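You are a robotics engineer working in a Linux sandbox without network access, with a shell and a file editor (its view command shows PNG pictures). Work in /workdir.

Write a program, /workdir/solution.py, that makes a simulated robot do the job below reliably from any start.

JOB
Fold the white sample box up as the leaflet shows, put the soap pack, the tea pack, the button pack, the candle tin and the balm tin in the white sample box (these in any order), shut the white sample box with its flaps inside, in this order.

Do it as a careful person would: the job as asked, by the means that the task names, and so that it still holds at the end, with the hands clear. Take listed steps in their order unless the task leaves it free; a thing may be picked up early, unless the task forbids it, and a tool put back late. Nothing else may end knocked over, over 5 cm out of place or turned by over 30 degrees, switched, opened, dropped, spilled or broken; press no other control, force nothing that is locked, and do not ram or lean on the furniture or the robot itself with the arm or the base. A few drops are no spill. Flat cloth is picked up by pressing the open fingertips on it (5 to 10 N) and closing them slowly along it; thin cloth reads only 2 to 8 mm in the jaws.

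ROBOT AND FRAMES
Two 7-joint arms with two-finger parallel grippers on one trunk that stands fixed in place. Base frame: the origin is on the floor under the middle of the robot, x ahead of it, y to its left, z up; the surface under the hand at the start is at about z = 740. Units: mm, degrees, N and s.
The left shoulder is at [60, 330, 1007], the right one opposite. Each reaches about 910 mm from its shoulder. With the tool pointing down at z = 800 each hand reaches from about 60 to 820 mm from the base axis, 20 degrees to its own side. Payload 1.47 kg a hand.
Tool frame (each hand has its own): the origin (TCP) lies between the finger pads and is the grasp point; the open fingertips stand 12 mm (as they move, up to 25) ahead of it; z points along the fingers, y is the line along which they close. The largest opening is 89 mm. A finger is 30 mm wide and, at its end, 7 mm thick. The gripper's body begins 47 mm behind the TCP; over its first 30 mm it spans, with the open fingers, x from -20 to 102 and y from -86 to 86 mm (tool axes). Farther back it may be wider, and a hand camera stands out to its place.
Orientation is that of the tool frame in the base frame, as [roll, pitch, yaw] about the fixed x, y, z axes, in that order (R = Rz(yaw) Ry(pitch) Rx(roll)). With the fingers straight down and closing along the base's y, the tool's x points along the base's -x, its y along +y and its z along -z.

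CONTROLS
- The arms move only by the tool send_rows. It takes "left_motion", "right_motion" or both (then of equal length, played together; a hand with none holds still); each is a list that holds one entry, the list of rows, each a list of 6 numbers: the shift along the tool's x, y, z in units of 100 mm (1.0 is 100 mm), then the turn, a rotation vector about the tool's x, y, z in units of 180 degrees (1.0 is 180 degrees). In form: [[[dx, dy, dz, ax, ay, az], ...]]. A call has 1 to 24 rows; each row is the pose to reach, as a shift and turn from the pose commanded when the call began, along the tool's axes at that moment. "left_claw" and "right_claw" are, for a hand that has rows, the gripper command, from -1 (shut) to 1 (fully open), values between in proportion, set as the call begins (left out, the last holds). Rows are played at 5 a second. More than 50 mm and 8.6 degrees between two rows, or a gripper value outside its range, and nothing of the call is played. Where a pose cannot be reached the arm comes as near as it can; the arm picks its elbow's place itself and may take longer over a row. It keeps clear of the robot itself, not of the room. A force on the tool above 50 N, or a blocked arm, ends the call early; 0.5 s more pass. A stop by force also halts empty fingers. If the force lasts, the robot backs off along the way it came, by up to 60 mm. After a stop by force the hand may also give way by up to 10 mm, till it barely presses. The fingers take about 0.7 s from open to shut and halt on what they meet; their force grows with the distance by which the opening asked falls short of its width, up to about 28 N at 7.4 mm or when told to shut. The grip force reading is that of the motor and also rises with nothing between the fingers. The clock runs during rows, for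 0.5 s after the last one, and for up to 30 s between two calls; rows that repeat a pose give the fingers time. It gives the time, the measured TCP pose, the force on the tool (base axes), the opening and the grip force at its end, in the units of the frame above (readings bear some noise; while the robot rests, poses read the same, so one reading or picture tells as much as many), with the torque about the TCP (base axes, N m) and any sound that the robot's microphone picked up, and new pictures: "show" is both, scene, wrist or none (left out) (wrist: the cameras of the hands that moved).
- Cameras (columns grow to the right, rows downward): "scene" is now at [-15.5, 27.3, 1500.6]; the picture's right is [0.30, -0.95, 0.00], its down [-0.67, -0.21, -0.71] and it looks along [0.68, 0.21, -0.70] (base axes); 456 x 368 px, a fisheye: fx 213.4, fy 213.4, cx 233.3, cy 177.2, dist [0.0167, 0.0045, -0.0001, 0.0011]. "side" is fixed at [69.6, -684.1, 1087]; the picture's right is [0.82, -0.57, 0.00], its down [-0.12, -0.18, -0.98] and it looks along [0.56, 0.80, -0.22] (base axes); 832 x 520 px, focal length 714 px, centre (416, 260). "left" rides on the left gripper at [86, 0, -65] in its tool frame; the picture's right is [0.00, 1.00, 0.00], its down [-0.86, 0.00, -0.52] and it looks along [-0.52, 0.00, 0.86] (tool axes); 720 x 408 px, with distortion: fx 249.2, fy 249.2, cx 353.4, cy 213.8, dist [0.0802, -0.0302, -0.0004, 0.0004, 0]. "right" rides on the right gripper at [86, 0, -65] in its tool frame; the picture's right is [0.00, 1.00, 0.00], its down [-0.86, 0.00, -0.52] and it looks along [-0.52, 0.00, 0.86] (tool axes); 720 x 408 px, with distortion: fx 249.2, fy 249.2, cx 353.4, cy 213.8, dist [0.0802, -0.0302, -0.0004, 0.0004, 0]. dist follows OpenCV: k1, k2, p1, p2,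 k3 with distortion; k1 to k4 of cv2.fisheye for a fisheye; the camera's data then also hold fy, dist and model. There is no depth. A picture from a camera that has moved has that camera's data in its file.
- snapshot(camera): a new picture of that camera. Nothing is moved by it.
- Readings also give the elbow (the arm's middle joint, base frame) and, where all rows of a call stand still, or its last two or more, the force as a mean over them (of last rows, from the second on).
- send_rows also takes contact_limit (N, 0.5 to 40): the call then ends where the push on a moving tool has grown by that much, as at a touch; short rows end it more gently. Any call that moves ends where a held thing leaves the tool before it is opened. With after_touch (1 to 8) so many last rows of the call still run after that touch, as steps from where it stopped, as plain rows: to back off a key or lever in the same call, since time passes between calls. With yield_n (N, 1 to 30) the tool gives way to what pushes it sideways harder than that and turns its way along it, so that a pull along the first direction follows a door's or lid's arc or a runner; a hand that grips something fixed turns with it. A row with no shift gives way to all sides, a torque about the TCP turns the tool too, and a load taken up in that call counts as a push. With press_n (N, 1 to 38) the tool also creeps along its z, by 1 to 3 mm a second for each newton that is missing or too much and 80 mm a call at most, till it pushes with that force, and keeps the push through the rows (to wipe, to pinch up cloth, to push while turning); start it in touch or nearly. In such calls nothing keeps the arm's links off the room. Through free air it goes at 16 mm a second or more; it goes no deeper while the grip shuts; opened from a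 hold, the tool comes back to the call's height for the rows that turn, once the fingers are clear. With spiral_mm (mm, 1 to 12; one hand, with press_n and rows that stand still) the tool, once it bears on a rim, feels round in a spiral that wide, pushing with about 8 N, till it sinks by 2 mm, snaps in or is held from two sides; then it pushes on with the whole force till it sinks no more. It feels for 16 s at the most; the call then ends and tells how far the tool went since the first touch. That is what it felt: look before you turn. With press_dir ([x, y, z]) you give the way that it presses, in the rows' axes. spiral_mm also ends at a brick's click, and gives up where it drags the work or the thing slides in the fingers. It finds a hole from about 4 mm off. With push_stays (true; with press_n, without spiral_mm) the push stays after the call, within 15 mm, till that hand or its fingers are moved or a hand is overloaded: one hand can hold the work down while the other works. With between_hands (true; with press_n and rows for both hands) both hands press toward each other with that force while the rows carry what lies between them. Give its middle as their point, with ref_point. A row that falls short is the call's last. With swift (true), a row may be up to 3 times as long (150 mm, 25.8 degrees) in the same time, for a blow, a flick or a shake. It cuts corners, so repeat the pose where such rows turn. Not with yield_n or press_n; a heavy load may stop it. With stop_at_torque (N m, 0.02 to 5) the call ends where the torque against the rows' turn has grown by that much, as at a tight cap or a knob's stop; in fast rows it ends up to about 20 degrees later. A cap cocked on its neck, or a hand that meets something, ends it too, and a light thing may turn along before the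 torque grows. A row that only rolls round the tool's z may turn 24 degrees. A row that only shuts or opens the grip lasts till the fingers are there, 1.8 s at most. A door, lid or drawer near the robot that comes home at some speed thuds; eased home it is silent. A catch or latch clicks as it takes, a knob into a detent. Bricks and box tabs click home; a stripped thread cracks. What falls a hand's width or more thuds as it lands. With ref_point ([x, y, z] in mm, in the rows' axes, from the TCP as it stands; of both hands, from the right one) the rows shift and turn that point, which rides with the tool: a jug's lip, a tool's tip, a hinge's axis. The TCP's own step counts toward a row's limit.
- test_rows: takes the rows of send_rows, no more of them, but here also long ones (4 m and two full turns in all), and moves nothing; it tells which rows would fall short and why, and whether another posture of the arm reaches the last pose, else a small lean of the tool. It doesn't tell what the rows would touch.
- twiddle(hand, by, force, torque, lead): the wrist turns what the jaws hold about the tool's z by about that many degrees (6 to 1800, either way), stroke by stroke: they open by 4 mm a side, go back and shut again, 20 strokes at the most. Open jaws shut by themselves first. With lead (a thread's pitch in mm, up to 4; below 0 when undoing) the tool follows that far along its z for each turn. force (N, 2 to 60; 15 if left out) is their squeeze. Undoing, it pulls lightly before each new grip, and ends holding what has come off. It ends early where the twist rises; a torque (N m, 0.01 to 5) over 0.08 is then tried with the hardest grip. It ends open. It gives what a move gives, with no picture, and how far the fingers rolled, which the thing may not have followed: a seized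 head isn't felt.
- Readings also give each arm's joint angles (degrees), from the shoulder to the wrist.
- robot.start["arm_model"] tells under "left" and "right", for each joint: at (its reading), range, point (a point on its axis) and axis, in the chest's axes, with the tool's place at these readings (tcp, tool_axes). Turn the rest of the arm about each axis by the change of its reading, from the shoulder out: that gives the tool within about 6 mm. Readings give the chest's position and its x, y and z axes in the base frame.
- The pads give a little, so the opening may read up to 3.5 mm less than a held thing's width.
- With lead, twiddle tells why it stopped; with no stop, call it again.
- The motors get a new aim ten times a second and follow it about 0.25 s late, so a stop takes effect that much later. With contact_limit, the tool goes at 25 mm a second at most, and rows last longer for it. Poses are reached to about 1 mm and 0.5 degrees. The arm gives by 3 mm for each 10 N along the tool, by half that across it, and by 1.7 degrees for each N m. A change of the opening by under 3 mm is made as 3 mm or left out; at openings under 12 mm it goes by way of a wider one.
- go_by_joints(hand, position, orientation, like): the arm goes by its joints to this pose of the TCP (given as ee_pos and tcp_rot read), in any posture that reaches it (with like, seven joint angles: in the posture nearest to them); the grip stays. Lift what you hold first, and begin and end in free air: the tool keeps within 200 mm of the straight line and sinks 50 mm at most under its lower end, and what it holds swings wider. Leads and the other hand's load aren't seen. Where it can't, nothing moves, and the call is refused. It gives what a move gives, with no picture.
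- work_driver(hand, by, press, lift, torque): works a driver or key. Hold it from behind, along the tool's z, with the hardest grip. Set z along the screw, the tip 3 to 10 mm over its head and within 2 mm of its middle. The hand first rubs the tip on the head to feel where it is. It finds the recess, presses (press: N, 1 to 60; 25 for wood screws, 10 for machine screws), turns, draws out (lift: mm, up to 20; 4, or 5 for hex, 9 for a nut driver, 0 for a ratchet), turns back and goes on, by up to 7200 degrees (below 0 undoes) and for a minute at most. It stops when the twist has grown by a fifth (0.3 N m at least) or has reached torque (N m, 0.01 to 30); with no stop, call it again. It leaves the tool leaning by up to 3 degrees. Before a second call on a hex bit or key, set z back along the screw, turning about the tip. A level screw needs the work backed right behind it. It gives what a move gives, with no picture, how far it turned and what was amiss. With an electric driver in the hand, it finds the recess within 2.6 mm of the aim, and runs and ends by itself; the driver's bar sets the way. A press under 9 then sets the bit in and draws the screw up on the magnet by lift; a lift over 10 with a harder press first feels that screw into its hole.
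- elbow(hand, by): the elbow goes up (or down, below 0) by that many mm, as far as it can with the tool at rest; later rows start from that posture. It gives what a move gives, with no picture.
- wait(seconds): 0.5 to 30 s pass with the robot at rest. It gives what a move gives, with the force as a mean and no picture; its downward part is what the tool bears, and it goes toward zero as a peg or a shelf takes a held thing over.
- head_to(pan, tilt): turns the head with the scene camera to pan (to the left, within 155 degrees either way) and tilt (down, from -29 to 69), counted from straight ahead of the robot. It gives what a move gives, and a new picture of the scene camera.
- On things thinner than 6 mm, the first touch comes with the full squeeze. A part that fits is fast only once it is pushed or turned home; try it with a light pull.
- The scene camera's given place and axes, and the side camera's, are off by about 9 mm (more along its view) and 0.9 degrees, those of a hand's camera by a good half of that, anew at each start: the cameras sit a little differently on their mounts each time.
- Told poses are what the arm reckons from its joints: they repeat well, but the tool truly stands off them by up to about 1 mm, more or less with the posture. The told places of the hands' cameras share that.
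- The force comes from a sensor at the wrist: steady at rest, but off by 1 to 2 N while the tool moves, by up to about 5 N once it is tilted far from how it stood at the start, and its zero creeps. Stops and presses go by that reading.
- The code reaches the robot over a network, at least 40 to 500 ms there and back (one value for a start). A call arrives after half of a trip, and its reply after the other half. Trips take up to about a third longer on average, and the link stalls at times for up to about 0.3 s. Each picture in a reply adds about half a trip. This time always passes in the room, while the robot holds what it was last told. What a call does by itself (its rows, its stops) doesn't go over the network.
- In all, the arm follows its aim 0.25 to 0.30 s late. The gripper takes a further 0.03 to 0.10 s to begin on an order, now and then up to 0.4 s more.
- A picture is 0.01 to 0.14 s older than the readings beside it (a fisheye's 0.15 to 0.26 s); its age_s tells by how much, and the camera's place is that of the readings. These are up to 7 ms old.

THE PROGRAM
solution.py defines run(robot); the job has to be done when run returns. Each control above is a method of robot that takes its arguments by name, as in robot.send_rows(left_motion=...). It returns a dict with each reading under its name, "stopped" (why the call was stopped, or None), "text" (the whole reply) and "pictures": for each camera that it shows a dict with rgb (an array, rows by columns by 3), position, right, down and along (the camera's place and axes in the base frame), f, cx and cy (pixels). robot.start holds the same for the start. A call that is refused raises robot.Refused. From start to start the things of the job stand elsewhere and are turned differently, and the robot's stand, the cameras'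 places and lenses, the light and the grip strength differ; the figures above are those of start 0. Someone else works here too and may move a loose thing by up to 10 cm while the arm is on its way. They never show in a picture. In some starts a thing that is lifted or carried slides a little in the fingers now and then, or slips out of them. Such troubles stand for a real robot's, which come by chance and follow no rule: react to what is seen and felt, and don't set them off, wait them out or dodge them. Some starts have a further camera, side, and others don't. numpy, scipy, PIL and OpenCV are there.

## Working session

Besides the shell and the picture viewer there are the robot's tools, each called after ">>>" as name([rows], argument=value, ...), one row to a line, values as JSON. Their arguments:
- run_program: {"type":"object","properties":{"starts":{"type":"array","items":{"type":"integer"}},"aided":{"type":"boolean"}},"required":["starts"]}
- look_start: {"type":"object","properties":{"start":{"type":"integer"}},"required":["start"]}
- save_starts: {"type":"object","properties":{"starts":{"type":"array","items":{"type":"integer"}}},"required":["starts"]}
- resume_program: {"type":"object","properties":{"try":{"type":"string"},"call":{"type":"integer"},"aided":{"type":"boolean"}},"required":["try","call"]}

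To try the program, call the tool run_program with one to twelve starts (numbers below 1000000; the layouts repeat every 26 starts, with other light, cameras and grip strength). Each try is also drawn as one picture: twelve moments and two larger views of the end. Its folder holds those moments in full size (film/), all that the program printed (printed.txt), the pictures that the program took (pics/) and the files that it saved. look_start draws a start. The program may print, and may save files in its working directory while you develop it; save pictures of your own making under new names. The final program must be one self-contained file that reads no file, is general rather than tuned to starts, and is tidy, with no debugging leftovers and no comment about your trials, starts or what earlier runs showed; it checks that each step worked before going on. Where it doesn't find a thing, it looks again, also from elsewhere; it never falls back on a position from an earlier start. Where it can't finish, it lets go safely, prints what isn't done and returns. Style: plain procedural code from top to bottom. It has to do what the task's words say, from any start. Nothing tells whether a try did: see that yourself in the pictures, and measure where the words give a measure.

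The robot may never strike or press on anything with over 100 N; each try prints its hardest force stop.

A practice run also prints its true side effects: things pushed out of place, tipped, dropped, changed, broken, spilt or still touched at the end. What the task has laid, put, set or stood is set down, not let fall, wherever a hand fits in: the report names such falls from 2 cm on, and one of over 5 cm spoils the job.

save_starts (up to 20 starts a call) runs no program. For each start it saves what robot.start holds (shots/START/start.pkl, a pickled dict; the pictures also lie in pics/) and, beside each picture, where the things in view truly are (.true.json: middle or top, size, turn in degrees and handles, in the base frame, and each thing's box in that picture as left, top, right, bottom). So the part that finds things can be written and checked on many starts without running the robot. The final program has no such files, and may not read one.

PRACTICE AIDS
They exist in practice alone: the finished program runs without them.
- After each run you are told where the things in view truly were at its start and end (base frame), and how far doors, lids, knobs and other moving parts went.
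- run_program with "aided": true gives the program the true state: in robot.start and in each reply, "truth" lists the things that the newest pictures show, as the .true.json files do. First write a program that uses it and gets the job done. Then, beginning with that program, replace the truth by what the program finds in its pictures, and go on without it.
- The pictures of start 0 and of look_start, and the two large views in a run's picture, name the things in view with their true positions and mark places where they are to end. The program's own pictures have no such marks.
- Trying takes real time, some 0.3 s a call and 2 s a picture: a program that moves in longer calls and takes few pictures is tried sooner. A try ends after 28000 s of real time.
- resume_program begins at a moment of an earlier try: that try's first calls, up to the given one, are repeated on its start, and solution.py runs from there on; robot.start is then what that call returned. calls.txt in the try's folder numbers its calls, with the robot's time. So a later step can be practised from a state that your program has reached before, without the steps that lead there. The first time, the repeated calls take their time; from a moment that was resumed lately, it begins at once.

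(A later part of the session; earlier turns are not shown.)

```bash
cd /workdir; cat src/c_move.py; cat src/e_fold.py
```

```text
# ---------------------------------------------------------------- the arms

def act(control, **arguments):
    S['last'] = getattr(S['robot'], control)(**arguments)
    S['clicks'] += sum(line.count('click') for line in S['last']['text'].splitlines() if line.startswith('heard'))
    return S['last']


def look(*cameras):
    return [sorted_colours(S['robot'].snapshot(camera=camera)['pictures'][camera], camera) for camera in cameras]


def tool(point, heading, lean=0, tip=TIP, lean_to=None, frame=None):
    """The pose that puts a point of the fingertips on a point of the box frame (or another frame).

    The hand's camera stands toward heading, and the hand leans that way, or toward lean_to.
    """
    frame = S['box'] if frame is None else frame
    tilt = about(toward(90 + (heading if lean_to is None else lean_to)), lean)
    turn = about(UP, frame[2]) @ tilt @ about(UP, heading) @ np.diag([1.0, -1.0, -1.0])
    return placed(point, frame) - turn @ tip, turn


def open_tip(opening):
    """The point between the fingertips, which draw back as the jaws open."""
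    return 0, 0, np.interp(opening, [0, 21.6, 44.8, 67, 88.8], [24.6, 25.3, 23.7, 19.5, 12.6])


def shifted(pose, shift):
    return pose[0] + about(UP, S['box'][2]) @ np.array(shift, float), pose[1]


def reading(hand):
    last = S['last']
    return np.array(last[hand + '_ee_pos']), Rotation.from_euler('xyz', last[hand + '_tcp_rot'], True).as_matrix()


def fingertip(hand, tip=TIP):
    """Where a point of the fingertips is, in the box frame."""
    position, turn = reading(hand)
    return in_box_frame(position + turn @ tip)


def force(hand):
    return about(UP, -S['box'][2]) @ np.array(S['last'][hand + '_force'])


def opening(hand):
    return S['last'][hand + '_gripper_width']


def arm_chain(hand, joints):
    """The tool's pose, and the joints' points and axes, at these joint angles."""
    model = S['robot'].start['arm_model'][hand]
    turn, shift = np.array(S['last']['chest axes'], float).T, np.array(S['last']['chest position'], float)
    points, axes = [], []
    for point, axis, change in zip(np.array(model['point']), model['axis'], np.subtract(joints, model['at'])):
        points.append(turn @ point + shift)
        axes.append(turn @ axis)
        joint = about(axis, change)
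        turn, shift = turn @ joint, shift + turn @ (point - joint @ point)
    return (turn @ model['tcp'] + shift, turn @ np.transpose(model['tool_axes'])), np.array(points), np.array(axes)


def shoulder(hand):
    return arm_chain(hand, S['last'][hand + '_joint angles'])[1][0]


def bearing(hand, point):
    """The direction from the hand's shoulder to a point."""
    away = point[:2] - shoulder(hand)[:2]
    return np.degrees(np.arctan2(away[1], away[0]))


def apart(a, b):
    return np.linalg.norm(a[0] - b[0]), np.degrees(Rotation.from_matrix(a[1].T @ b[1]).magnitude())


def posture(hand, pose):
    """Joint angles for a pose, with the elbow high and the joints off their limits; None if out of reach."""
    low, high = np.array(S['robot'].start['arm_model'][hand]['range']).T
    middle, half = (low + high) / 2, (high - low) / 2
    best = (-np.inf, None)
    for roll in (-120, 0, 120):
        joints = np.array([20 if hand == L else -20, 10, 0, 90, 0, 75, roll], float)
        for step in range(60):
            now, points, axes = arm_chain(hand, joints)
            miss = np.r_[(pose[0] - now[0]) / 300, Rotation.from_matrix(pose[1] @ now[1].T).as_rotvec()]
            jacobian = np.vstack([np.cross(axes, now[0] - points).T / 300, axes.T])
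            inverse = jacobian.T @ np.linalg.inv(jacobian @ jacobian.T + 1e-4 * np.eye(6))
            wish = -3 * ((joints - middle) / half) ** 7
            wish[:3] += np.cross(axes[:3], points[3] - points[:3])[:, 2] / 300
            change = inverse @ miss + (np.eye(7) - inverse @ jacobian) @ wish * (0.15 if step < 50 else 0)
            change *= min(1, 0.35 / (np.abs(change).max() + 1e-9))
            joints = np.clip(joints + np.degrees(change), low + 1, high - 1)
        score = min(np.min(half - np.abs(joints - middle)), 35) + points[3, 2] / 20
        if max(apart(now, pose)) < 1 and score > best[0]:
            best = (score, joints)
    return best[1]


def give(hand):
    """How far the tool yields, in mm for each newton on it: mostly at the shoulder, elbow and wrist."""
    pose, points, axes = arm_chain(hand, S['last'][hand + '_joint angles'])
    jacobian = np.cross(axes, pose[0] - points).T
    return jacobian @ np.diag([1.7, 1.03, 0, 1.08, 0.27, 1.28, 0]) @ jacobian.T * 1e-6 + np.eye(3) / 4


def unloaded(hand):
    """Where the hand would stand without the force on it."""
    position, turn = reading(hand)
    load = np.array(S['last'][hand + '_force'])
    return (position - give(hand) @ load if np.linalg.norm(load) > 1.5 else position), turn


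def aim(hand):
    """The pose that the hand is commanded to."""
    if hand in S['aim'] and np.linalg.norm(force(hand)) > 1.5:
        return S['aim'][hand]
    return unloaded(hand)


def between(a, b, share):
    turn = Rotation.from_matrix(a[1].T @ b[1]).as_rotvec()
    return a[0] + (b[0] - a[0]) * share, a[1] @ Rotation.from_rotvec(turn * share).as_matrix()


def as_row(start, pose):
    shift, turn = start[1].T @ (pose[0] - start[0]), Rotation.from_matrix(start[1].T @ pose[1]).as_rotvec()
    return np.r_[shift / 100, turn / np.pi].tolist()


def move_hands(paths, step=40, jaws=None, **options):
    """Take the hands through their lists of poses together. Gives why they were stopped, or None."""
    rows = {hand: [aim(hand)] for hand in paths}
    for poses in zip(*paths.values()):
        gaps = [apart(rows[hand][-1], pose) for hand, pose in zip(paths, poses)]
        count = max(1, *(int(np.ceil(max(length / step, angle / 7.5))) for length, angle in gaps))
        for hand, pose in zip(paths, poses):
            rows[hand] += [between(rows[hand][-1], pose, (i + 1) / count) for i in range(count)]
    if 'press_n' not in options and 'contact_limit' not in options:
        rows = {hand: poses + poses[-1:] for hand, poses in rows.items()}
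    trace_gap(rows)  #T
    total = len(next(iter(rows.values()))) - 1
    chunk = int(np.ceil(total / np.ceil(total / 22)))
    for first in range(0, total, chunk):
        for hand in paths:
            options[hand + '_motion'] = [[as_row(rows[hand][first], pose) for pose in rows[hand][first + 1:][:chunk]]]
            S['aim'].pop(hand, None)
            if jaws is not None:
                options[hand + '_claw'] = float(np.clip(jaws / 44.4 - 1, -1, 1))
        stopped = act('send_rows', **options)['stopped']
        if stopped:
            trace_stop(stopped)  #T
            if 'passed its limit' in stopped or 'blocked' in stopped:
                raise Trouble('a hand ran into something')
            return stopped
    for hand in paths:
        goal = rows[hand][-1]
        S['aim'][hand] = (unloaded(hand)[0], goal[1]) if 'press_n' in options else goal
        length, angle = apart(unloaded(hand), S['aim'][hand])
        trace_miss(hand, length, angle, options)  #T
        if 'out of reach' in S['last']['text'] and (length > 12 or angle > 6):
            raise Trouble(f'the {hand} hand cannot get where it has to')
    return None


def move(hand, *poses, **options):
    return move_hands({hand: poses}, **options)


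def make_good(hand, pose):
    """Make up for what the arm has yielded on its way to a pose."""
    position, turn = aim(hand)
    move(hand, (position + np.clip(pose[0] - reading(hand)[0], -10, 10), turn), step=4)


def set_jaws(hand, width):
    for _ in range(2):
        if not move(hand, *[aim(hand)] * 2, jaws=width):
            return


def rise(hand, height, **options):
    move(hand, shifted(aim(hand), UP * max(0, height - fingertip(hand)[2])), **options)


def travel(hand, pose):
    """Go through free air to a pose, and take a good posture on the way."""
    joints = posture(hand, pose)
    if joints is None:
        raise Trouble(f'the {hand} hand cannot reach that far')
    rise(hand, 140)
    angles = Rotation.from_matrix(pose[1]).as_euler('xyz', degrees=True)
    try:
        act('go_by_joints', hand=hand, position=pose[0].tolist(), orientation=angles.tolist(), like=joints.tolist())
        S['aim'][hand] = pose
    except S['robot'].Refused:
        print('refused', hand)  #T
        move(hand, pose)


def hover(hand, pose):
    """Go to a pose in free air: straight where the wrist has room to turn, else by the joints."""
    now = reading(hand)
    rolls = [wrapped(np.degrees(np.arctan2(turn[1, 0], turn[0, 0])) - bearing(hand, position))
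             for position, turn in (now, pose)]
    if max(np.abs(rolls)) > 140 or abs(rolls[1] - rolls[0]) > 120:
        travel(hand, pose)
    else:
        move(hand, pose)


def press(hand, poses, newtons, direction, **options):
    """Go through poses while pressing along a direction of the box frame."""
    along = aim(hand)[1].T @ about(UP, S['box'][2]) @ np.array(direction, float)
    return move(hand, *poses, press_n=float(newtons), press_dir=along.tolist(), **options)


def lean_on(hand, newtons, direction, rows=5, **options):
    press(hand, [aim(hand)] * rows, newtons, direction, **options)


def pin(hand, newtons):
    """Press straight down on what lies just under the fingertips, and keep pressing."""
    lean_on(hand, 3, -UP, 4, push_stays=True)
    straight = about(UP, -S['box'][2]) @ give(hand) @ -UP
    straight /= np.linalg.norm(straight)
    lean_on(hand, newtons * -straight[2], straight, 6, push_stays=True)


# ---------------------------------------------------------------- bringing the blank to the work place

def drag_blank(shift):
    """Slide the blank by a shift in the base frame, with a fingertip on its middle."""
    middle = placed(BALANCE, S['box'])[:2]
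    length = np.linalg.norm(shift)
    hover(L, tool((*middle, 100), -90, frame=BASE))
    move(L, tool((*middle, 9), -90, frame=BASE), jaws=0)
    lean_on(L, 12, -UP)
    position, turn = aim(L)
    stroke = np.r_[shift, 0] * (min(length, 170) * 1.1 + 6) / length
    press(L, [(position + stroke, turn)], 12, -UP, step=9)
    S['box'] = S['box'] + stroke / 1.15


def plan_pushes(where, angle, margin):
    """The ways to turn a blank at where by pushing an end sideways: the finger's path, the turns, the end place."""
    way = np.sign(angle)
    outline = placed(FLAT, where)
    for x, y in ((-83 * way, -160), (128 * way, 218), (72 * way, 296)):
        pivot = placed((0, BALANCE[1] - 170 ** 2 / (y - BALANCE[1]), 0), where)
        start = placed((x + 23 * np.sign(x), y, 0), where)
        turns = np.linspace(0, angle + way * np.degrees(8 / np.linalg.norm(start - pivot)), 7)
        points = np.vstack([start, placed(BALANCE, where), placed((0, 0, 0), where), outline]) - pivot
        swept = np.array([pivot + points @ about(UP, a).T for a in turns])[..., :2]
        path, reach = swept[:, 0], np.linalg.norm(swept[:, 0] - shoulder(L)[:2], axis=1)
        room = min(path[:, 0].min() - S['near'] - 25, room_at(path).min() - 70, reach.min() - 290, 705 - reach.max(),
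                   swept[:, 1, 0].min() - S['near'] - 90, room_at(swept).min() - 10,
                   swept[..., 0].min() - 130, swept[..., 1].min() + 255)
        if room > margin:
            yield path, turns, np.r_[swept[-1, 2], where[2] + angle]


def push_round(path, turns):
    ahead = bearing(L, path[3])
    heading = ahead + wrapped(S['box'][2] + turns[3] - ahead, 180) - turns[3]
    hover(L, tool((*path[0], 100), heading, frame=BASE))
    move(L, tool((*path[0], 6), heading, frame=BASE), jaws=0)
    lean_on(L, 3, -UP)
    offset = aim(L)[0] - tool((*path[0], 0), heading, frame=BASE)[0]
    poses = [tool(np.r_[point, 0] + offset, heading + a, frame=BASE) for point, a in zip(path, turns)]
    press(L, poses[1:], 3, -UP, step=15)


def turn_blank(goal):
    """Turn the blank toward straight; or first slide it to where there is room for that."""
    shifts = [(0, 0)] + [(x, y) for x in range(-200, 201, 25) for y in range(-240, 241, 40)]
    plans = []
    for angle in {np.clip(-S['box'][2], -most, most) for most in (50, 25)}:
        for shift in shifts:
            for path, turns, end in plan_pushes(S['box'] + [*shift, 0], angle, 15 * any(shift)):
                cost = 150 * any(shift) + np.hypot(*shift) + np.linalg.norm(end[:2] - goal) / 2 - 8 * abs(angle)
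                plans.append((cost, shift, path, turns, end))
    if not plans:
        raise Trouble('there is no room to turn the blank')
    _, shift, path, turns, end = min(plans, key=lambda plan: plan[0])
    if any(shift):
        drag_blank(shift)
    else:
        push_round(path, turns)
        S['box'] = end


def bring_blank():
    """Bring the blank in front of the robot, its lid to the left, where both hands reach it."""
    stand_by(R)
    goal = np.array([S['work'], 25.0])
    for _ in range(16):
        if abs(S['box'][2]) > 7:
            turn_blank(goal)
        elif np.linalg.norm(goal - S['box'][:2]) > 20:
            drag_blank(goal - S['box'][:2])
        else:
            return
        rise(L, 60)
        middle = placed(BALANCE, S['box'])
        hover(L, tool((min(middle[0] + 20, 620), middle[1] - 50, 220), -90, frame=BASE))
        measure_box(L)
    raise Trouble('the blank could not be brought within reach of both hands')


def calibrate():
    """Look at the flat blank from three sides with each hand, to learn how the cameras sit on them."""
    for _ in range(3):
        pics = []
        for hand, views in ((L, ((0, 180, 130, -120), (40, -40, 200, -30), (30, 230, 110, 60))),
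                            (R, ((0, -60, 130, 120), (40, 110, 200, 30), (30, -130, 110, -60)))):
            for *point, heading in views:
                hover(hand, tool(point, heading))
                pics += look(hand)
            stand_by(hand)
        where, share = fit_box(pics, S['box'], {}, list(PANELS), cameras=(L, R), reaches=(25, 14, 6, 3, 3))
        trace_box(where, share)  #T
        trace('mounts', S['mount'][L], S['mount'][R])  #T
        if share > 0.85:
            S['box'] = where
            return
        S['mount'].update({L: np.zeros(6), R: np.zeros(6)})
        measure_box(L, R)
        bring_blank()
    raise Trouble('the blank could not be measured')


# ---------------------------------------------------------------- folding

def on_panel(name, radius, angle, lean=0):
    """The pose in which the fingertips' edge bears on the back of a panel folded up by angle."""
    _, hinge, out, _ = PANELS[name]
    cos, sin = np.cos(np.radians(angle)), np.sin(np.radians(angle))
    point = np.array([*hinge, CARD / 2]) + toward(out) * (radius * cos + CARD / 2 * sin) + UP * (radius * sin - CARD / 2 * cos)
    return tool(point, out, lean, TOE)


def beside(name, distance, height):
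    """The pose in which the fingertips' edge stands that far out from a panel's hinge."""
    _, hinge, out, _ = PANELS[name]
    return tool(np.array([*hinge, height]) + toward(out) * distance, out, tip=TOE)


def catch_edge(hand, name, length, newtons):
    """Set the fingertips on the table and against the edge of a flat panel."""
    move(hand, beside(name, length + 4, 4), step=20)
    lean_on(hand, 3, -UP)
    lean_on(hand, newtons, -toward(PANELS[name][2]), 6)


def crease(name, worker, holder, hold_at, length, overfold, rest):
    """Raise a short panel by its edge while the other hand pins the card, and fold it past upright so that it stays."""
    out = PANELS[name][2]
    inward = -toward(out)

    def holding(height):
        return tool((*hold_at, height), out + 180, 18, lean_to=90 if holder == L else -90)

    for attempt in range(3):
        if S['folds'].get(name) == rest:
            return
        move_hands({holder: [holding(85), holding(9)], worker: [beside(name, length + 16, z) for z in (85, 30)]},
                   step=30, jaws=0)
        pin(holder, 32)
        if S['folds'].get(name, 0) > 20:
            move(worker, beside(name, length + 4, 12))
        else:
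            catch_edge(worker, name, length, 14 + 2 * attempt)
            start = aim(worker)
            press(worker, [shifted(start, inward * length * (1 - np.cos(a)) + UP * (2 + length * np.sin(a)))
                           for a in np.radians(np.arange(4, 53, 4))], 14 + 2 * attempt, inward)
        trace_hands('lifted', worker, holder)  #T
        move(worker, *[on_panel(name, length - 11, a) for a in np.linspace(75, overfold, 12)])
        make_good(worker, on_panel(name, length - 11, overfold))
        trace_hands('over', worker, holder, snap=holder)  #T
        act('wait', seconds=9)
        move(worker, *[on_panel(name, length - 11, a) for a in np.linspace(overfold - 10, 60, 10)])
        move_hands({holder: [holding(95)], worker: [beside(name, 70, 95)]}, step=30)
        S['folds'][name] = rest
        S['folds'][name] = seen_fold(measure_box(worker, holder), name, [rest, 30, 0])
    if S['folds'][name] != rest:
        raise Trouble('a panel would not fold up')


def fold_sides():
    travel(L, tool((-120, 0, 140), 180))
    travel(R, tool((120, 0, 140), 0))
    measure_box(L, R)
    for sx, worker, holder in ((1, R, L), (-1, L, R)):
        crease(('side', sx), worker, holder, (-58 * sx, 0), 53.3, 148, 87)
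        S['folds'].update({('ear', sx, sy): -12 for sy in (-1, 1)})


def stand_off():
    """Hold the hands over the two ends of the tray, from where their cameras see all of it."""
    move_hands({L: [tool((0, 130, 100), 90)], R: [tool((0, -130, 100), -90)]}, jaws=0)


def fold_ear(sx, sy):
    """Sweep an ear inward, well past square, while the other hand pins the box's floor.

    The sweep begins low and with the hand leaning away, or the side would tip in and dig the ear into the card.
    """
    worker, holder = (L, R) if sy > 0 else (R, L)
    name = 'ear', sx, sy

    def sweeping(angle, lift=0):
        cos, sin = np.cos(np.radians(angle)), np.sin(np.radians(angle))
        radius, lean, height = (np.interp(angle, [40, 80], ends) for ends in ((56, 40), (20, 0), (7.5, 16)))
        point = sx * (88.5 - radius * sin + 15.5 * cos), sy * (73.2 + radius * cos + 15.5 * sin), height + lift
        return tool(point, 90 * sy, lean, lean_to=90 - 90 * sx)

    def holding(height):
        return tool((-50 * sx, -35 * sy, height), -90 * sy)

    for attempt in range(3):
        stand_off()
        move_hands({holder: [holding(80), holding(7)], worker: [sweeping(-50, 75), sweeping(-50, 55)]}, step=30)
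        pin(holder, 20)
        stuck = (move(worker, sweeping(-50), contact_limit=4)
                 or move(worker, *[sweeping(a) for a in np.linspace(-35, 152, 18)], contact_limit=9 + 3 * attempt))
        trace_hands('ear', worker, holder)  #T
        if not stuck:
            act('wait', seconds=6)
            move(worker, *[sweeping(a) for a in np.linspace(140, 65, 7)])
        rise(worker, 70)
        rise(holder, 70)
        stand_off()
        S['folds'][name] = 90
        if seen_fold(measure_box(L, R), name, [90, 20, 0, -20]) == 90 and not stuck:
            return
        S['folds'][name] = 0
    raise Trouble('an ear would not fold in')


def fold_ears():
    move(R, tool((120, -100, 130), -45), tool((60, -200, 130), -90))
    travel(L, tool((0, 150, 140), 90))
    for sx, sy in ((1, 1), (-1, 1), (-1, -1), (1, -1)):
        if S['folds']['ear', sx, sy] != 90:
            fold_ear(sx, sy)


def square_sides():
    """Nudge both sides upright, so that the ears lie low enough for the front wall to roll over them."""
    def both(x, height):
        return {L: tool((-x, 0, height), 90), R: tool((x, 0, height), -90)}

    for way, step in (([both(130, 95), both(130, 35)], 40), ([both(97, 35)] * 10, 6), ([both(112, 35), both(130, 95)], 30)):
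        move_hands({hand: [poses[hand] for poses in way] for hand in (L, R)}, step=step)
    stand_off()
    measure_box(L, R)


def raise_front():
    """Scoop the front wall up and bend its top over the ears. Tells whether that worked."""
    move(R, beside('front', 122, 30))
    catch_edge(R, 'front', 112, 8)
    heights = [1.5, 3, 4.5, 6.5, 9, 11.5, 14, 16, 18, 19, 20, 21, 22, 22, 22, 22, 22]
    leans = [0] * 6 + [3, 7, 11, 15, 20, 24] + [28] * 5
    inward = [0] * 10 + [0.5, 1, 2, 3, 4, 5, 6]
    offset = aim(R)[0] - beside('front', 112, 0)[0]
    poses = [tool((0, -76.5 - np.sqrt(112 ** 2 - max(z - 2, 0) ** 2) + u, z), -90, lean, TOE)
             for z, lean, u in zip(heights, leans, inward)]
    press(R, [(position + offset, turn) for position, turn in poses], 8, toward(90))
    trace_hands('scoop', R, L)  #T
    if fingertip(R, TOE)[1] > -160:
        return False
    move(R, *[on_panel('front', 94, a, 28) for a in range(20, 91, 10)], step=8)
    trace_hands('up', R, L, snap=R)  #T
    move(R, *[tool((0, -76.5 + 44 * np.sin(a) - 1.3 * np.cos(a), 54.5 + 44 * np.cos(a) + 1.3 * np.sin(a)), -90,
                   28 - 15 * a, TOE) for a in np.radians([30, 60, 80, 88])], step=6)
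    trace_hands('bent', R, L, snap=R)  #T
    bent = act('wait', seconds=6)['right_force'][2] > 2
    move(R, tool((0, -50, 85), -90, tip=TOE), tool((0, -90, 95), -90, tip=TOE), tool((0, -140, 85), -90, tip=TOE), step=15)
    return bent


def roll_front():
    """Push the inner wall over and down with one finger and close on it, while the other backs the front wall.

    The hand leans so that the load bends that finger the way it is stiff. Tells whether the wall went down.
    """
    def straddling(y, height, width, lean):
        return tool((0, y, height), 0, lean, np.add(open_tip(width), (0, -width / 2, 0)), lean_to=-90)

    move(R, straddling(-150, 82, 56, 34), jaws=56)
    move(R, *[straddling(y, height, 56, 34) for y, height in ((-72, 82), (-37, 76))], step=8)
    for y, height, width, lean in ((-32, 62, 53, 24), (-31, 50, 50, 18), (-34, 39, 46, 14), (-40, 29, 40, 8),
                                   (-49, 21, 30, 3), (-58, 19, 21, 0)):
        for _ in range(2):
            if not move(R, straddling(y, height, width, lean), jaws=width, step=4):
                break
        trace_hands('roll %.0f' % opening(R), R, snap=R)  #T
        if np.linalg.norm(force(R)) > 20:
            return False
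    return opening(R) < 29 and force(R)[2] < 8


def on_front_wall(height):
    return tool((0, -73.2, height), 0)


def lock_front():
    """Pinch the inner wall to the front wall, and press on their top till both tabs click into the floor."""
    for height in (23, 27, 31, 35):
        move(R, on_front_wall(height), on_front_wall(height), jaws=0)
        trace_hands('drawn %.1f' % opening(R), R, snap=R)  #T
        if opening(R) < 13:
            break
    move(R, on_front_wall(22), step=4)
    for _ in range(3):
        set_jaws(R, 22)
        if move(R, on_front_wall(10), contact_limit=8):
            return False
        set_jaws(R, 0)
        trace_hands('pinched %.1f' % opening(R), R, snap=R)  #T
        pinched = 6 < opening(R) < 13
        set_jaws(R, 22)
        rise(R, 75)
        move(R, on_front_wall(66), jaws=0)
        if not pinched or not move(R, on_front_wall(50), contact_limit=2):
            return False
        trace_hands('top', R)  #T
        pin(R, 30)
        trace_hands('pressed %d' % S['clicks'], R, snap=R)  #T
        rise(R, 75)
        if S['clicks'] >= 2:
            return True
        move(R, on_front_wall(62), jaws=35)
    return False


def fold_front():
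    raised = locked = False
    for _ in range(3):
        move_hands({L: [tool((0, 45, z), 90, 20, HEEL) for z in (90, 7)], R: [beside('front', 125, z) for z in (90, 85)]},
                   step=30, jaws=0)
        pin(L, 28)
        S['clicks'] = 0
        raised = raised or raise_front()
        rolled = raised and roll_front()
        move(L, tool((0, 45, 70), 90, 20, HEEL), tool((0, 200, 120), 90), step=25)
        locked = rolled and lock_front()
        if locked:
            break
        set_jaws(R, 60)
        rise(R, 110)
        hover(R, tool((0, -200, 130), -90))
        S['folds']['front'] = 50 * raised
        measure_box(L, R)
    if not locked:
        raise Trouble('the front wall would not roll over and lock')
    S['folds'].update({'front': 90, 'rim': 84, 'inner': 96, ('side', -1): 89, ('side', 1): 89})
    S['firm'] = ['front', ('side', -1), ('side', 1)]
    move(R, tool((60, -150, 120), -20))
    measure_box(R, L)


def shift_tray(where):
    """Slide the tray by its front wall."""
    for _ in range(3):
        move(R, on_front_wall(90), on_front_wall(62), jaws=35)
        if not move(R, on_front_wall(15), contact_limit=4):
            set_jaws(R, 0)
            S['box'] = np.array(where, float)
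            move(R, on_front_wall(15), step=20)
            set_jaws(R, 25)
        rise(R, 90)
        move_hands({R: [tool((80, -60, 120), 0)], L: [tool((0, 260, 130), 90)]}, jaws=0)
        measure_box(R, L)
        if np.all(np.abs(S['box'] - where) < [10, 10, 3]):
            return
    raise Trouble('the tray could not be moved')


def fold_lid_flaps():
    travel(L, tool((-140, 215, 140), 180))
    crease(('wing', -1), L, R, (52, 215), 46, 149, 88)
    crease(('wing', 1), R, L, (-52, 215), 46, 149, 88)
    move(R, tool((80, 100, 130), -45), tool((0, -50, 130), -90))
    travel(L, tool((0, 330, 140), 90))
    crease('flap', L, R, (0, 155), 46.3, 140, 84)


def look_into_box():
    """Measure the tray's place from over its front wall, from where the camera also sees what lies in it."""
    for _ in range(2):
        hover(R, tool((0, -20, 150), -90))
        set_jaws(R, 0)
        pics = measure_box(R)
        if np.linalg.norm(fingertip(R) - (0, -20, 150)) < 25:
            break
    return pics


def push_back_wall(angles):
    move(L, *[on_panel('back', 175, a, 35) for a in angles], step=15)


def raise_back():
    """Lift the lid by its flap, then push it and the back wall upright from behind."""
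    hinge = np.array([0, 76.5, CARD / 2])

    def on_flap(angle, out=0):
        point = np.array([0, 275.5, 26]) + out * toward(90) * 0.1 + out * UP
        return tool(hinge + about((1, 0, 0), angle) @ (point - hinge), 0, 6 - angle, lean_to=90)

    for _ in range(3):
        move(R, tool((0, -65, 90), -90, 20, HEEL), tool((0, -35, 7), -90, 20, HEEL), step=30)
        pin(R, 10)
        move(L, on_flap(0, 70), on_flap(0, 28), jaws=40)
        move(L, on_flap(0), contact_limit=4)
        set_jaws(L, 0)
        move(L, *[on_flap(a) for a in np.linspace(5, 56, 12)])
        trace_hands('lifted %.1f' % opening(L), L, R)  #T
        act('wait', seconds=4)
        move(L, *[on_flap(a) for a in (49, 42, 34, 26)])
        set_jaws(L, 40)
        move(L, on_flap(26, 55), tool((0, 290, 180), 45), tool((0, 310, 150), 90, 35, TOE), jaws=40)
        S['folds']['back'] = seen_fold(look(L, R), 'back', [16, 25, 8, 0])
        trace('back', S['folds']['back'])  #T
        if S['folds']['back'] > 8:
            break
    else:
        raise Trouble('the lid would not lift')
    move(L, tool((0, 295, 25), 90, 35, TOE), tool((0, 255, 25), 90, 35, TOE), jaws=0)
    push_back_wall(np.linspace(10, 94, 15))
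    trace_hands('upright', L, R)  #T
    act('wait', seconds=8)
    push_back_wall(np.linspace(85, 30, 8))
    move_hands({L: [tool((0, 320, 130), 90, 20, TOE)], R: [tool((0, -65, 90), -90, 20, HEEL)]})
    move(L, tool((0, 340, 200), 90))
    S['folds']['back'] = 42
    pics = look_into_box()
    S['folds']['back'] = seen_fold(pics, 'back', [42, 36, 48, 54, 30, 20, 10])
    trace('back', S['folds']['back'])  #T
    if S['folds']['back'] < 30:
        raise Trouble('the back wall would not stand up')
```

```bash
cd /workdir; cat src/b_see.py; cat src/d_things.py
```

```text
# ---------------------------------------------------------------- pictures

def project(pic, points, correction=None):
    """Pixels of base-frame points. The correction is the camera's true shift and turn in its own axes."""
    correction = S['mount'][pic['camera']] if correction is None else correction
    axes = np.array([pic['right'], pic['down'], pic['along']], float).T
    seen = (np.asarray(points, float) - pic['position']) @ axes - correction[:3]
    seen = seen @ Rotation.from_rotvec(np.radians(correction[3:])).as_matrix()
    x, y, z = seen[..., 0], seen[..., 1], seen[..., 2]
    k = list(pic.get('dist', [])) + [0.0] * 5
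    if pic.get('model') == 'fisheye':
        radius = np.hypot(x, y) + 1e-9
        t = np.arctan2(radius, z)
        t = t * (1 + k[0] * t ** 2 + k[1] * t ** 4 + k[2] * t ** 6 + k[3] * t ** 8)
        u, v = x / radius * t, y / radius * t
    else:
        u, v = x / np.maximum(z, 1), y / np.maximum(z, 1)
        r2 = np.minimum(u * u + v * v, 3)
        gain = 1 + k[0] * r2 + k[1] * r2 ** 2 + k[4] * r2 ** 3
        u, v = (u * gain + 2 * k[2] * u * v + k[3] * (r2 + 2 * u * u),
                v * gain + 2 * k[3] * u * v + k[2] * (r2 + 2 * v * v))
    pixels = np.stack([pic['cx'] + pic['f'] * u, pic['cy'] + pic.get('fy', pic['f']) * v], -1)
    return np.clip(pixels, -5000, 5000)


def sample(image, pixels):
    """The image's values at an array of pixels; zero outside it."""
    grid = np.asarray(pixels, np.float32)
    rows = grid if grid.ndim == 3 else grid[None]
    values = cv2.remap(image, rows[..., 0].copy(), rows[..., 1].copy(), cv2.INTER_LINEAR)
    return values if grid.ndim == 3 else values[0]


def sorted_colours(pic, camera):
    """The picture with maps of its tint, of the green table and of white card added."""
    rgb = cv2.GaussianBlur(np.asarray(pic['rgb'], np.float32), (0, 0), 0.9) + 2
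    logs = np.log(rgb)
    tint, light = logs[..., [0, 2]] - logs[..., 1:2], logs[..., 1]
    green = (tint[..., 0] < -0.18) & (np.abs(tint[..., 1] + 0.08) < 0.13) & (light > 3)
    table_tint = np.median(tint[green], axis=0) if green.mean() > 0.02 else np.array([-0.31, -0.08])
    light = light - (np.median(light[green]) if green.mean() > 0.02 else 4.2)
    tint = tint - table_tint
    table = (np.linalg.norm(tint, axis=-1) < 0.13) & (light > -0.9)
    card = (np.linalg.norm(tint - CARD_TINT, axis=-1) < 0.13) & (light > -0.6)
    whiteness = rgb[..., 0] - np.exp(table_tint[0]) * rgb[..., 1]
    return dict(pic, camera=camera, position=np.array(pic['position'], float), tint=tint, light=light,
                table=table.astype(np.float32), card=card.astype(np.float32),
                whiteness=whiteness.astype(np.float32))


def table_grid(step):
    xs, ys = np.arange(100, 1000, step), np.arange(-750, 800, step)
    return np.stack(np.meshgrid(xs, ys, [S['table']], indexing='ij'), -1)[:, :, 0]


def box_mask(pic, where, folds):
    frames = panel_frames(folds)
    mask = np.zeros(pic['table'].shape, np.uint8)
    for name in PANELS:
        corners = np.vstack([panel_corners(name, frames, height) for height in (0, CARD)])
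        pixels = project(pic, placed(corners, where))
        cv2.fillConvexPoly(mask, cv2.convexHull(np.round(pixels * 8).astype(np.int32)), 1, shift=3)
    return mask.astype(np.float32)


def box_edges(pic, where, folds, names, reach):
    """Where the picture shows the named panels' outline against the table, within reach pixels.

    Gives the outline's points in the box frame, the pixels found for them, the outline's normals in the
    picture, and the number of points whose edge is not hidden by something else.
    """
    frames = panel_frames(folds)
    eye = about(UP, -where[2]) @ (pic['position'] - placed([0, 0, 0], where))
    points, alongs, middles = [], [], []
    for name in names:
        corners, face = panel_corners(name, frames), frames[name][0] @ UP
        middle = corners.mean(axis=0)
        for a, b in zip(corners, np.roll(corners, 1, axis=0)):
            length = np.linalg.norm(b - a)
            along = (b - a) / length
            outward = np.cross(along, face) * np.sign(np.cross(along, face) @ (a - middle))
            for s in np.arange(4, length - 3, 4):
                point = a + along * s
                points.append(point - face * CARD / 2 * np.sign((eye - point) @ face * ((eye - point) @ outward)))
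                alongs.append(along)
                middles.append(middle)
    points = np.array(points)
    pixels, ahead, inside = (project(pic, placed(p, where)) for p in (points, points + alongs, middles))
    normals = (ahead - pixels)[:, ::-1] * [1, -1]
    normals /= np.linalg.norm(normals, axis=1, keepdims=True) + 1e-9
    normals *= np.sign(np.sum(normals * (pixels - inside), axis=1, keepdims=True))
    mask = box_mask(pic, where, folds)
    height, width = mask.shape
    free = np.all([sample(mask, pixels + normals * d) < 0.3 for d in (2.5, 5)], axis=0)
    free &= np.all((pixels > 6) & (pixels < [width - 7, height - 7]), axis=1)
    if not free.any():
        return np.zeros((0, 3)), np.zeros((0, 2)), np.zeros((0, 2)), 0
    points, pixels, normals = points[free], pixels[free], normals[free]
    steps = np.arange(-reach - 3, reach + 3.1, 0.5)
    lines = pixels[:, None] + normals[:, None] * steps[None, :, None]
    white, table, card = (sample(pic[key], lines) for key in ('whiteness', 'table', 'card'))
    drop = white[:, 4:-8] - white[:, 8:-4]
    drop = np.maximum(drop, 0) * (card[:, :-12] > 0.5) * (table[:, 12:] > 0.5)
    peak = np.argmax(drop, axis=1)[:, None]
    weights = np.maximum(drop - 0.5 * drop.max(axis=1, keepdims=True), 0)
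    weights *= np.abs(np.arange(drop.shape[1]) - peak) <= 4
    found = weights.sum(axis=1) > 0
    offsets = (weights @ steps[6:-6])[found] / weights.sum(axis=1)[found]
    in_view = np.mean(table + card, axis=1) > 0.7
    return points[found], pixels[found] + normals[found] * offsets[:, None], normals[found], int(np.sum(in_view | found))


def softened(misses, scale):
    """Misses scaled down so that outliers count for little in a sum of squares."""
    return np.sign(misses) * scale * np.sqrt(np.log1p((misses / scale) ** 2))


def fit_box(pics, where, folds, names, cameras=(), reaches=(14, 6, 3)):
    """Refine the box's place, and the mounts of the named cameras. Also gives the share of edges that fit."""
    where = np.array(where, float)
    for reach in reaches:
        edges = [box_edges(pic, where, folds, names, reach) for pic in pics]
        if sum(len(edge[0]) for edge in edges) < 25:
            return where, 0.0

        def misses(values):
            mounts = dict(S['mount'], **{c: values[3 + 6 * i:9 + 6 * i] for i, c in enumerate(cameras)})
            off = np.concatenate([
                np.sum((project(pic, placed(points, values), mounts[pic['camera']]) - pixels) * normals, axis=1)
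                for pic, (points, pixels, normals, _) in zip(pics, edges)])
            priors = [mounts[c] / [4, 4, 4, 0.5, 0.5, 0.5] for c in cameras]
            return np.concatenate([softened(off, reach / 4), *priors, (values[:3] - where) * 0.02])

        fit = least_squares(misses, np.concatenate([where] + [S['mount'][c] for c in cameras]), max_nfev=25)
        where = fit.x[:3]
        for i, camera in enumerate(cameras):
            S['mount'][camera] = fit.x[3 + 6 * i:9 + 6 * i]
    count = sum(len(edge[0]) for edge in edges)
    return where, float(np.sum(np.abs(fit.fun[:count]) < softened(2.8, reach / 4)) / sum(edge[3] for edge in edges))


def search_box(pics, folds, yaws):
    """The box's rough place, from its footprint among the white patches on the table."""
    step = 6
    grid = table_grid(step) + UP * CARD
    card, table = (np.max([sample(pic[key], project(pic, grid)) for pic in pics], axis=0) for key in ('card', 'table'))
    card = np.where(table > 0.5, 0, card)
    card, table = (np.pad(image, 40).astype(np.float32) for image in (card, table))
    frames = panel_frames(folds)
    best = (-np.inf, None)
    for yaw in yaws:
        shape = np.zeros((121, 121), np.uint8)
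        for name in PANELS:
            corners = panel_corners(name, frames) @ about(UP, yaw).T
            cv2.fillConvexPoly(shape, np.round(corners[:, 1::-1] / step + 60).astype(np.int32), 1)
        ring = (cv2.dilate(shape, np.ones((9, 9), np.uint8)) - shape).astype(np.float32)
        score = (cv2.matchTemplate(card - 3 * table, shape.astype(np.float32), cv2.TM_CCORR)
                 + cv2.matchTemplate(2 * table - card, ring, cv2.TM_CCORR))
        i, j = np.unravel_index(np.argmax(score), score.shape)
        if score[i, j] > best[0]:
            best = (score[i, j], (grid[0, 0, 0] + (i + 20) * step, grid[0, 0, 1] + (j + 20) * step, yaw))
    return np.array(best[1], float)


def seen_fold(pics, name, angles):
    """The one of these angles of a panel that best explains the pictures; the first where they tell nothing."""
    scores = np.zeros(len(angles))
    scores[0] = 150
    ground = table_grid(10)
    ground = ground[(ground[..., 0] > S['near'] + 15) & (ground[..., 0] < 700) & (np.abs(ground[..., 1]) < 480)]
    for pic in pics:
        ahead = ground[(ground - pic['position']) @ pic['along'] > 0.55 * np.linalg.norm(ground - pic['position'], axis=1)]
        on_table = cv2.fillConvexPoly(np.zeros_like(pic['card']), cv2.convexHull(np.int32(project(pic, ahead))), 1)
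        evidence = pic['card'] * on_table - pic['table'] * (pic['card'] == 0)
        scores += [np.sum(box_mask(pic, S['box'], {**S['folds'], name: angle}) * evidence) for angle in angles]
    trace('  seen', name, scores - scores.max())  #T
    return angles[int(np.argmax(scores))]


def is_tin(name):
    return name.endswith('tin')


def thing_corners(name):
    length, width, height = THINGS[name]['size']
    if length == width:
        ring = np.array([toward(a)[:2] for a in range(0, 360, 15)]) * width / 2
    else:
        ring = np.array([(-1, -1), (1, -1), (1, 1), (-1, 1)]) * [length / 2, width / 2]
    return np.array([(x, y, z) for z in (0, height) for x, y in ring])


def thing_patches(pic, name, grid):
    """The outlines, in cells of the grid, of the patches that have the thing's colour; the largest first."""
    pixels = project(pic, grid)
    tint, light = sample(pic['tint'], pixels), sample(pic['light'], pixels)
    own = np.array(THINGS[name]['tint'])
    depth = tint @ own / (own @ own)
    alike = np.linalg.norm(tint - depth[..., None] * own, axis=-1) < 0.1 + 0.2 * depth * np.linalg.norm(own)
    background = in_tray(grid) * (own @ CARD_TINT) / (own @ own)
    contrast = (depth - background) / (1 - background)
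    mask = (light > -1.3) & alike & (contrast > 0.52)
    if is_tin(name):
        # Glare on the glossy lid makes its colour pale, but leaves the hue.
        hue = (own - CARD_TINT) / np.linalg.norm(own - CARD_TINT)
        mask |= (light > -0.2) & ((tint - CARD_TINT) @ hue > 0.12) & (np.abs((tint - CARD_TINT) @ [hue[1], -hue[0]]) < 0.07)
    mask = cv2.morphologyEx(mask.astype(np.uint8), cv2.MORPH_OPEN, np.ones((2, 2), np.uint8))
    patches = []
    for outline in cv2.findContours(mask, cv2.RETR_EXTERNAL, cv2.CHAIN_APPROX_NONE)[0]:
        if len(outline) > 15:
            inside = cv2.drawContours(np.zeros_like(mask), [outline], 0, 1, -1) & mask
            fullest = np.percentile(np.maximum(depth, contrast)[inside > 0], 90)
            if (0.62 if is_tin(name) else 0.72) < fullest < (1.3 if name == 'soap pack' else 2):
                patches.append(outline)
    return sorted(patches, key=cv2.contourArea, reverse=True)


def fit_thing(pic, name, near):
    """The place of a thing near a point, and the share of its outline that fits."""
    length, width, height = THINGS[name]['size']
    lift = CARD * in_tray([near[0], near[1], 0])
    top = S['table'] + lift + height
    cells = np.arange(-80, 80, 0.8)
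    grid = np.stack(np.meshgrid(near[0] + cells, near[1] + cells, [top], indexing='ij'), -1)[:, :, 0]
    patches = thing_patches(pic, name, grid)
    if not patches or cv2.contourArea(cv2.convexHull(patches[0])) * 0.64 < 0.3 * length * width:
        return None, 0.0
    rim = grid[patches[0][:, 0, 1], patches[0][:, 0, 0]]
    middle = (rim.max(axis=0) + rim.min(axis=0)) / 2
    slack = max(2.5, 2 * np.linalg.norm(middle - pic['position']) / pic['f'])
    beyond = rim + 2 * slack * (rim - middle) / np.linalg.norm(rim - middle, axis=1, keepdims=True)
    rim = rim[sample(pic['table'] + pic['card'], project(pic, beyond)) > 0.5][::3, :2]
    if len(rim) < 12:
        return None, 0.0

    def outline(where):
        rays = placed(thing_corners(name) + UP * lift, where) - pic['position']
        flat = (pic['position'] + rays * ((top - pic['position'][2]) / rays[:, 2:]))[:, :2]
        return flat[cv2.convexHull(np.float32(flat), returnPoints=False)[:, 0]]

    def misses(where):
        corners = outline(where)
        normals = (np.roll(corners, -1, axis=0) - corners)[:, ::-1] * [1, -1]
        normals /= np.linalg.norm(normals, axis=1, keepdims=True)
        return np.max(rim @ normals.T - np.sum(corners * normals, axis=1), axis=1)

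    fits = [least_squares(misses, [middle[0], middle[1], yaw], loss='cauchy', f_scale=1.5, max_nfev=25)
            for yaw in ([0] if length == width else range(0, 180, 30))]
    fit = min(fits, key=lambda f: f.cost)
    whole = cv2.arcLength(np.float32(outline(fit.x)), True) / 2.65
    return fit.x, min(1.0, np.sum(np.abs(fit.fun) < slack) / whole)


def find_thing(pics, name):
    """The place of a thing that lies on the table or in the box, from the picture that shows it best; or None."""
    length, width, height = THINGS[name]['size']
    grid = table_grid(3) + UP * height
    best = (0.0, None)
    for pic in pics:
        patches = [p for p in thing_patches(pic, name, grid)
                   if 0.25 < cv2.contourArea(cv2.convexHull(p)) * 9 / (length * width) < 3]
        for patch in patches[:3]:
            near = grid[patch[:, 0, 1], patch[:, 0, 0]].mean(axis=0)
            where, share = fit_thing(pic, name, near)
            score = share / np.linalg.norm(near - pic['position'])
            if share > 0.4 and score > best[0]:
                best = (score, where)
    return best[1]


# ---------------------------------------------------------------- looking round

def stand_by(hand):
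    """Raise a hand to its own side of the table, from where its camera sees all of it."""
    side = 1 if hand == L else -1
    travel(hand, tool((520, 50 + 350 * side, 260), 90 * side, frame=BASE))


def feel_table():
    """Touch a bare spot of the table to learn its height."""
    grid = table_grid(6)
    bare = np.max([sample(pic['table'], project(pic, grid)) for pic in look(R, 'scene')], axis=0) > 0.5
    room = np.minimum(cv2.distanceTransform(bare.astype(np.uint8), cv2.DIST_L2, 3) * 6, 90)
    score = room * 10 - np.linalg.norm(grid[..., :2] - [480, -330], axis=-1)
    spot = grid[np.unravel_index(np.argmax(score), score.shape)]
    move(R, tool((spot[0], spot[1], 25), -90, frame=BASE), jaws=0)
    if not move(R, tool((spot[0], spot[1], -25), -90, frame=BASE), contact_limit=2):
        raise Trouble('the table is not where it should be')
    lean_on(R, 3, -UP)
    S['table'] += fingertip(R)[2]
    stand_by(R)


def survey_table(pics):
    """Find the table's near edge, its right edge, and what stands at its back."""
    grid = table_grid(6)
    xs, ys = grid[:, 0, 0], grid[0, :, 1]
    bare = np.max([sample(pic['table'], project(pic, grid)) for pic in pics], axis=0) > 0.5
    S['near'] = xs[np.argmax(bare[:, np.abs(ys) < 420].mean(axis=1) > 0.35)]
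    S['right'] = ys[np.argmax(bare[(xs > 350) & (xs < 700)].mean(axis=0) > 0.5)]
    seen = np.max([sample(np.maximum(pic['table'], box_mask(pic, S['box'], {})), project(pic, grid)) for pic in pics], 0)
    taken = cv2.morphologyEx((seen < 0.5).astype(np.uint8), cv2.MORPH_OPEN, np.ones((15, 15), np.uint8))
    taken[xs < 550] = 0
    S['room'] = cv2.distanceTransform(1 - taken, cv2.DIST_L2, 3) * 6


def room_at(points):
    """How far points are from whatever stands at the back of the table."""
    return sample(S['room'], (points[..., ::-1] - [-750, 100]) / 6)


def measure_box(*cameras):
    """Measure the box's place by its flat and firm panels; look for it from above if it is not there."""
    frames = panel_frames(S['folds'])
    names = [name for name in PANELS if frames[name][0][2, 2] > 0.999 or name in S['firm']]
    yaws = range(-40, 41, 4) if S['folds'] else range(-180, 180, 4)
    pics = look(*cameras)
    where, share = fit_box(pics, S['box'], S['folds'], names)
    if share < 0.6:
        trace('lost', where, share)  #T
        where, share = fit_box(pics, search_box(pics, S['folds'], yaws), S['folds'], names, reaches=(14, 10, 6, 3))
    if share < 0.6:
        stand_by(R)
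        stand_by(L)
        pics = look(L, R)
        rough = search_box(pics + look('scene'), S['folds'], yaws)
        where, share = fit_box(pics, rough, S['folds'], names, reaches=(14, 10, 6, 3))
    trace_box(where, share)  #T
    if share < 0.35:
        raise Trouble('the box is not to be seen')
    S['box'] = np.array([where[0], where[1], wrapped(where[2])])
    return pics


def locate(name):
    """Look for a thing from the side, then with the other cameras, then from over the table."""
    stand_by(R)
    where = find_thing(look(R), name)
    if where is None:
        where = find_thing(look(L, 'scene'), name)
    for x, y, heading in ((640, -150, -90), (420, -420, 0), (560, -20, -45), (420, -200, -90), (560, -380, -90)):
        if where is None:
            travel(R, tool((x, y, 300), heading, frame=BASE))
            where = find_thing(look(R, 'scene'), name)
    if where is None:
        raise Trouble(f'the {name} is not to be seen')
    S['things'][name] = where


def survey_things(pics):
    for name in THINGS:
        where = find_thing(pics, name)
        if where is None:
            locate(name)
        else:
            S['things'][name] = where
        trace_thing(name, S['things'][name], 1)  #T


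# ---------------------------------------------------------------- handling the things

def grasp_pose(where, heading, lean, width, lift=0.0):
    """The pose in which the jaws hold a thing of this width that stands lift above the table at where."""
    point = np.array([where[0], where[1], 5 + lift]) - toward(heading) * (15 - lean / 5)
    return tool(point, heading, -lean, tip=np.add(open_tip(width), (-15, 0, 0)), frame=BASE)


def choose_grasp(name, wanted=None):
    """The merit, hand, heading, lean and width of the grasp that takes a thing with most room for the fingers.

    With a wanted heading, the right hand takes the thing across its width and as near to that heading as it can.
    """
    where = S['things'][name]
    length, width, _ = THINGS[name]['size']
    others = [placed(thing_corners(other), at) for other, at in S['things'].items() if other != name]
    if S['firm']:
        others += [placed([(sx * x, sy * y, 0) for x, y in wall], S['box']) for sx, sy in ((1, 1), (-1, -1))
                   for wall in (((77, -80), (95, -80), (95, 80), (77, 80)), ((-90, 62), (90, 62), (90, 85), (-90, 85)))]
    others = [cv2.convexHull(np.float32(other[:, :2])) for other in others]
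    choices = []
    for hand in (R, L) if wanted is None else (R,):
        distance, ahead = np.linalg.norm(where[:2] - shoulder(hand)[:2]), bearing(hand, where)
        for turn in range(0, 360, 15 if length == width else 90 if wanted is None else 180):
            off = wrapped(where[2] + turn - ahead)
            heading, across = ahead + off, length if turn % 180 else width
            fingers = [where[:2] + (toward(heading) * a + toward(heading + 90) * b * (across / 2 + 22))[:2]
                       for a in (-15, 0, 15) for b in (-1, 1)]
            room = min(-cv2.pointPolygonTest(other, tuple(finger), True) for finger in fingers for other in others)
            awkward = abs(off if wanted is None else heading - wanted) / 10 + across - width + 60 * (hand == L)
            for lean in (0, 15, 30, 40, 50):
                gain = 275 * toward(lean)[1] * toward(off)[0] - 135 * (1 - toward(lean)[0]) + lean / 2
                if abs(off) <= (125 if lean == 0 else 60) and distance < 712 + gain:
                    choices.append((6 * min(room, 10) - lean - awkward, hand, heading, lean, across))
    for merit, hand, heading, lean, across in sorted(choices, reverse=True)[:12]:
        if posture(hand, grasp_pose(where[:2] + toward(heading)[:2] * 6, heading, lean, across)) is not None:
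            return merit, hand, heading, lean, across
    return -np.inf, None, 0, 0, 0


def pick_up(name, wanted=None):
    """Take a thing and lift it a little. Gives the hand, heading, lean and width of the grasp; None if it missed."""
    _, hand, heading, lean, width = choose_grasp(name, wanted)
    if hand is None:
        raise Trouble(f'the {name} lies out of reach')
    was = S['things'][name]
    position, turn = grasp_pose(was, heading, lean, width)
    travel(hand, (position - turn[:, 2] * 80 + UP * 60, turn))
    move(hand, (position - turn[:, 2] * 70, turn), jaws=width + 20)
    where, share = fit_thing(look(hand)[0], name, was)
    trace_thing(name, where, share, hand, heading, lean, width)  #T
    if share < 0.3:
        return None
    turned = 0 if is_tin(name) else wrapped(where[2] - was[2], 180)
    if np.linalg.norm(where[:2] - was[:2]) > 30 or abs(turned) > 25:
        return None
    S['things'][name] = where
    heading += turned
    lift = CARD * in_tray(where)
    position, turn = grasp_pose(where, heading, lean, width, lift)
    move(hand, (position - turn[:, 2] * 50, turn), (position - turn[:, 2] * 22, turn))
    if not move(hand, (position, turn), contact_limit=4):
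        set_jaws(hand, 0)
        trace('held', opening(hand))  #T
        if abs(opening(hand) - width + 1) < 4 and not move(hand, grasp_pose(where, heading, lean, width, 30)):
            return hand, heading, lean, width
        set_jaws(hand, width + 20)
    rise(hand, 80)
    return None


def still_held(hand, width):
    return abs(opening(hand) - width + 1) < 6


def set_down(hand, pose, width):
    """Lower what is held from just over a pose till it stands, and let go."""
    height = np.inf
    for limit in (2, 3, 3):
        move(hand, shifted(pose, -8 * UP), contact_limit=limit)
        was, height = height, reading(hand)[0][2] - pose[0][2]
        if height < 3 or was - height < 2:
            break
    trace('  set down', height, force(hand))  #T
    set_jaws(hand, width + 7)


def free_spot(hand, name):
    """A place for a thing, clear of the others, off the ground that folding needs and near the right arm."""
    xs, ys = ((400, 500, 600, 690), (-300, -400)) if hand == R else ((560, 640), (-110, -30, 50))
    others = [at[:2] for other, at in S['things'].items() if other != name]
    spots = [np.array([x + dx, max(y, S['right'] + 55)]) for x in xs for y in ys for dx in (0, -30)]
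    outline = cv2.convexHull(np.float32(placed(FLAT, S['box'])[:, :2]))

    def merit(spot):
        room = min(np.linalg.norm(spot - other) for other in others)
        return 10 * min(room, 60 - cv2.pointPolygonTest(outline, tuple(map(float, spot)), True), 98) + spot[0] / 10

    return max(spots, key=merit)


def in_the_way(name):
    where = S['things'][name]
    return where[1] > -270 or not 300 < np.linalg.norm(where[:2] - shoulder(R)[:2]) < 690


def set_aside(name):
    """Try to move a thing to a free spot. Where that fails, look where it lies now."""
    grasp = pick_up(name)
    if grasp:
        hand, heading, lean, width = grasp
        was, spot = S['things'][name], free_spot(hand, name)
        swing = bearing(hand, spot) - bearing(hand, was)
        poses = [grasp_pose(spot, heading + swing, lean, width, lift) for lift in (30, 10, 0)]
        if not move(hand, *poses[:2], step=30) and still_held(hand, width):
            set_down(hand, poses[2], width)
            S['things'][name] = np.array([spot[0], spot[1], was[2] + swing])
            rise(hand, 80)
            if hand == L:
                stand_by(L)
            return
    stand_by(L)
    locate(name)


def clear_the_ground():
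    """Set the five things aside, where the right hand can take them from straight above."""
    for _ in range(20):
        if not any(map(in_the_way, THINGS)):
            travel(R, tool((560, -370, 260), -90, frame=BASE))
            survey_things(look(R))
            if not any(map(in_the_way, THINGS)):
                return
        set_aside(max(filter(in_the_way, THINGS), key=lambda name: choose_grasp(name)[0]))
    raise Trouble('the things could not be set aside')
```

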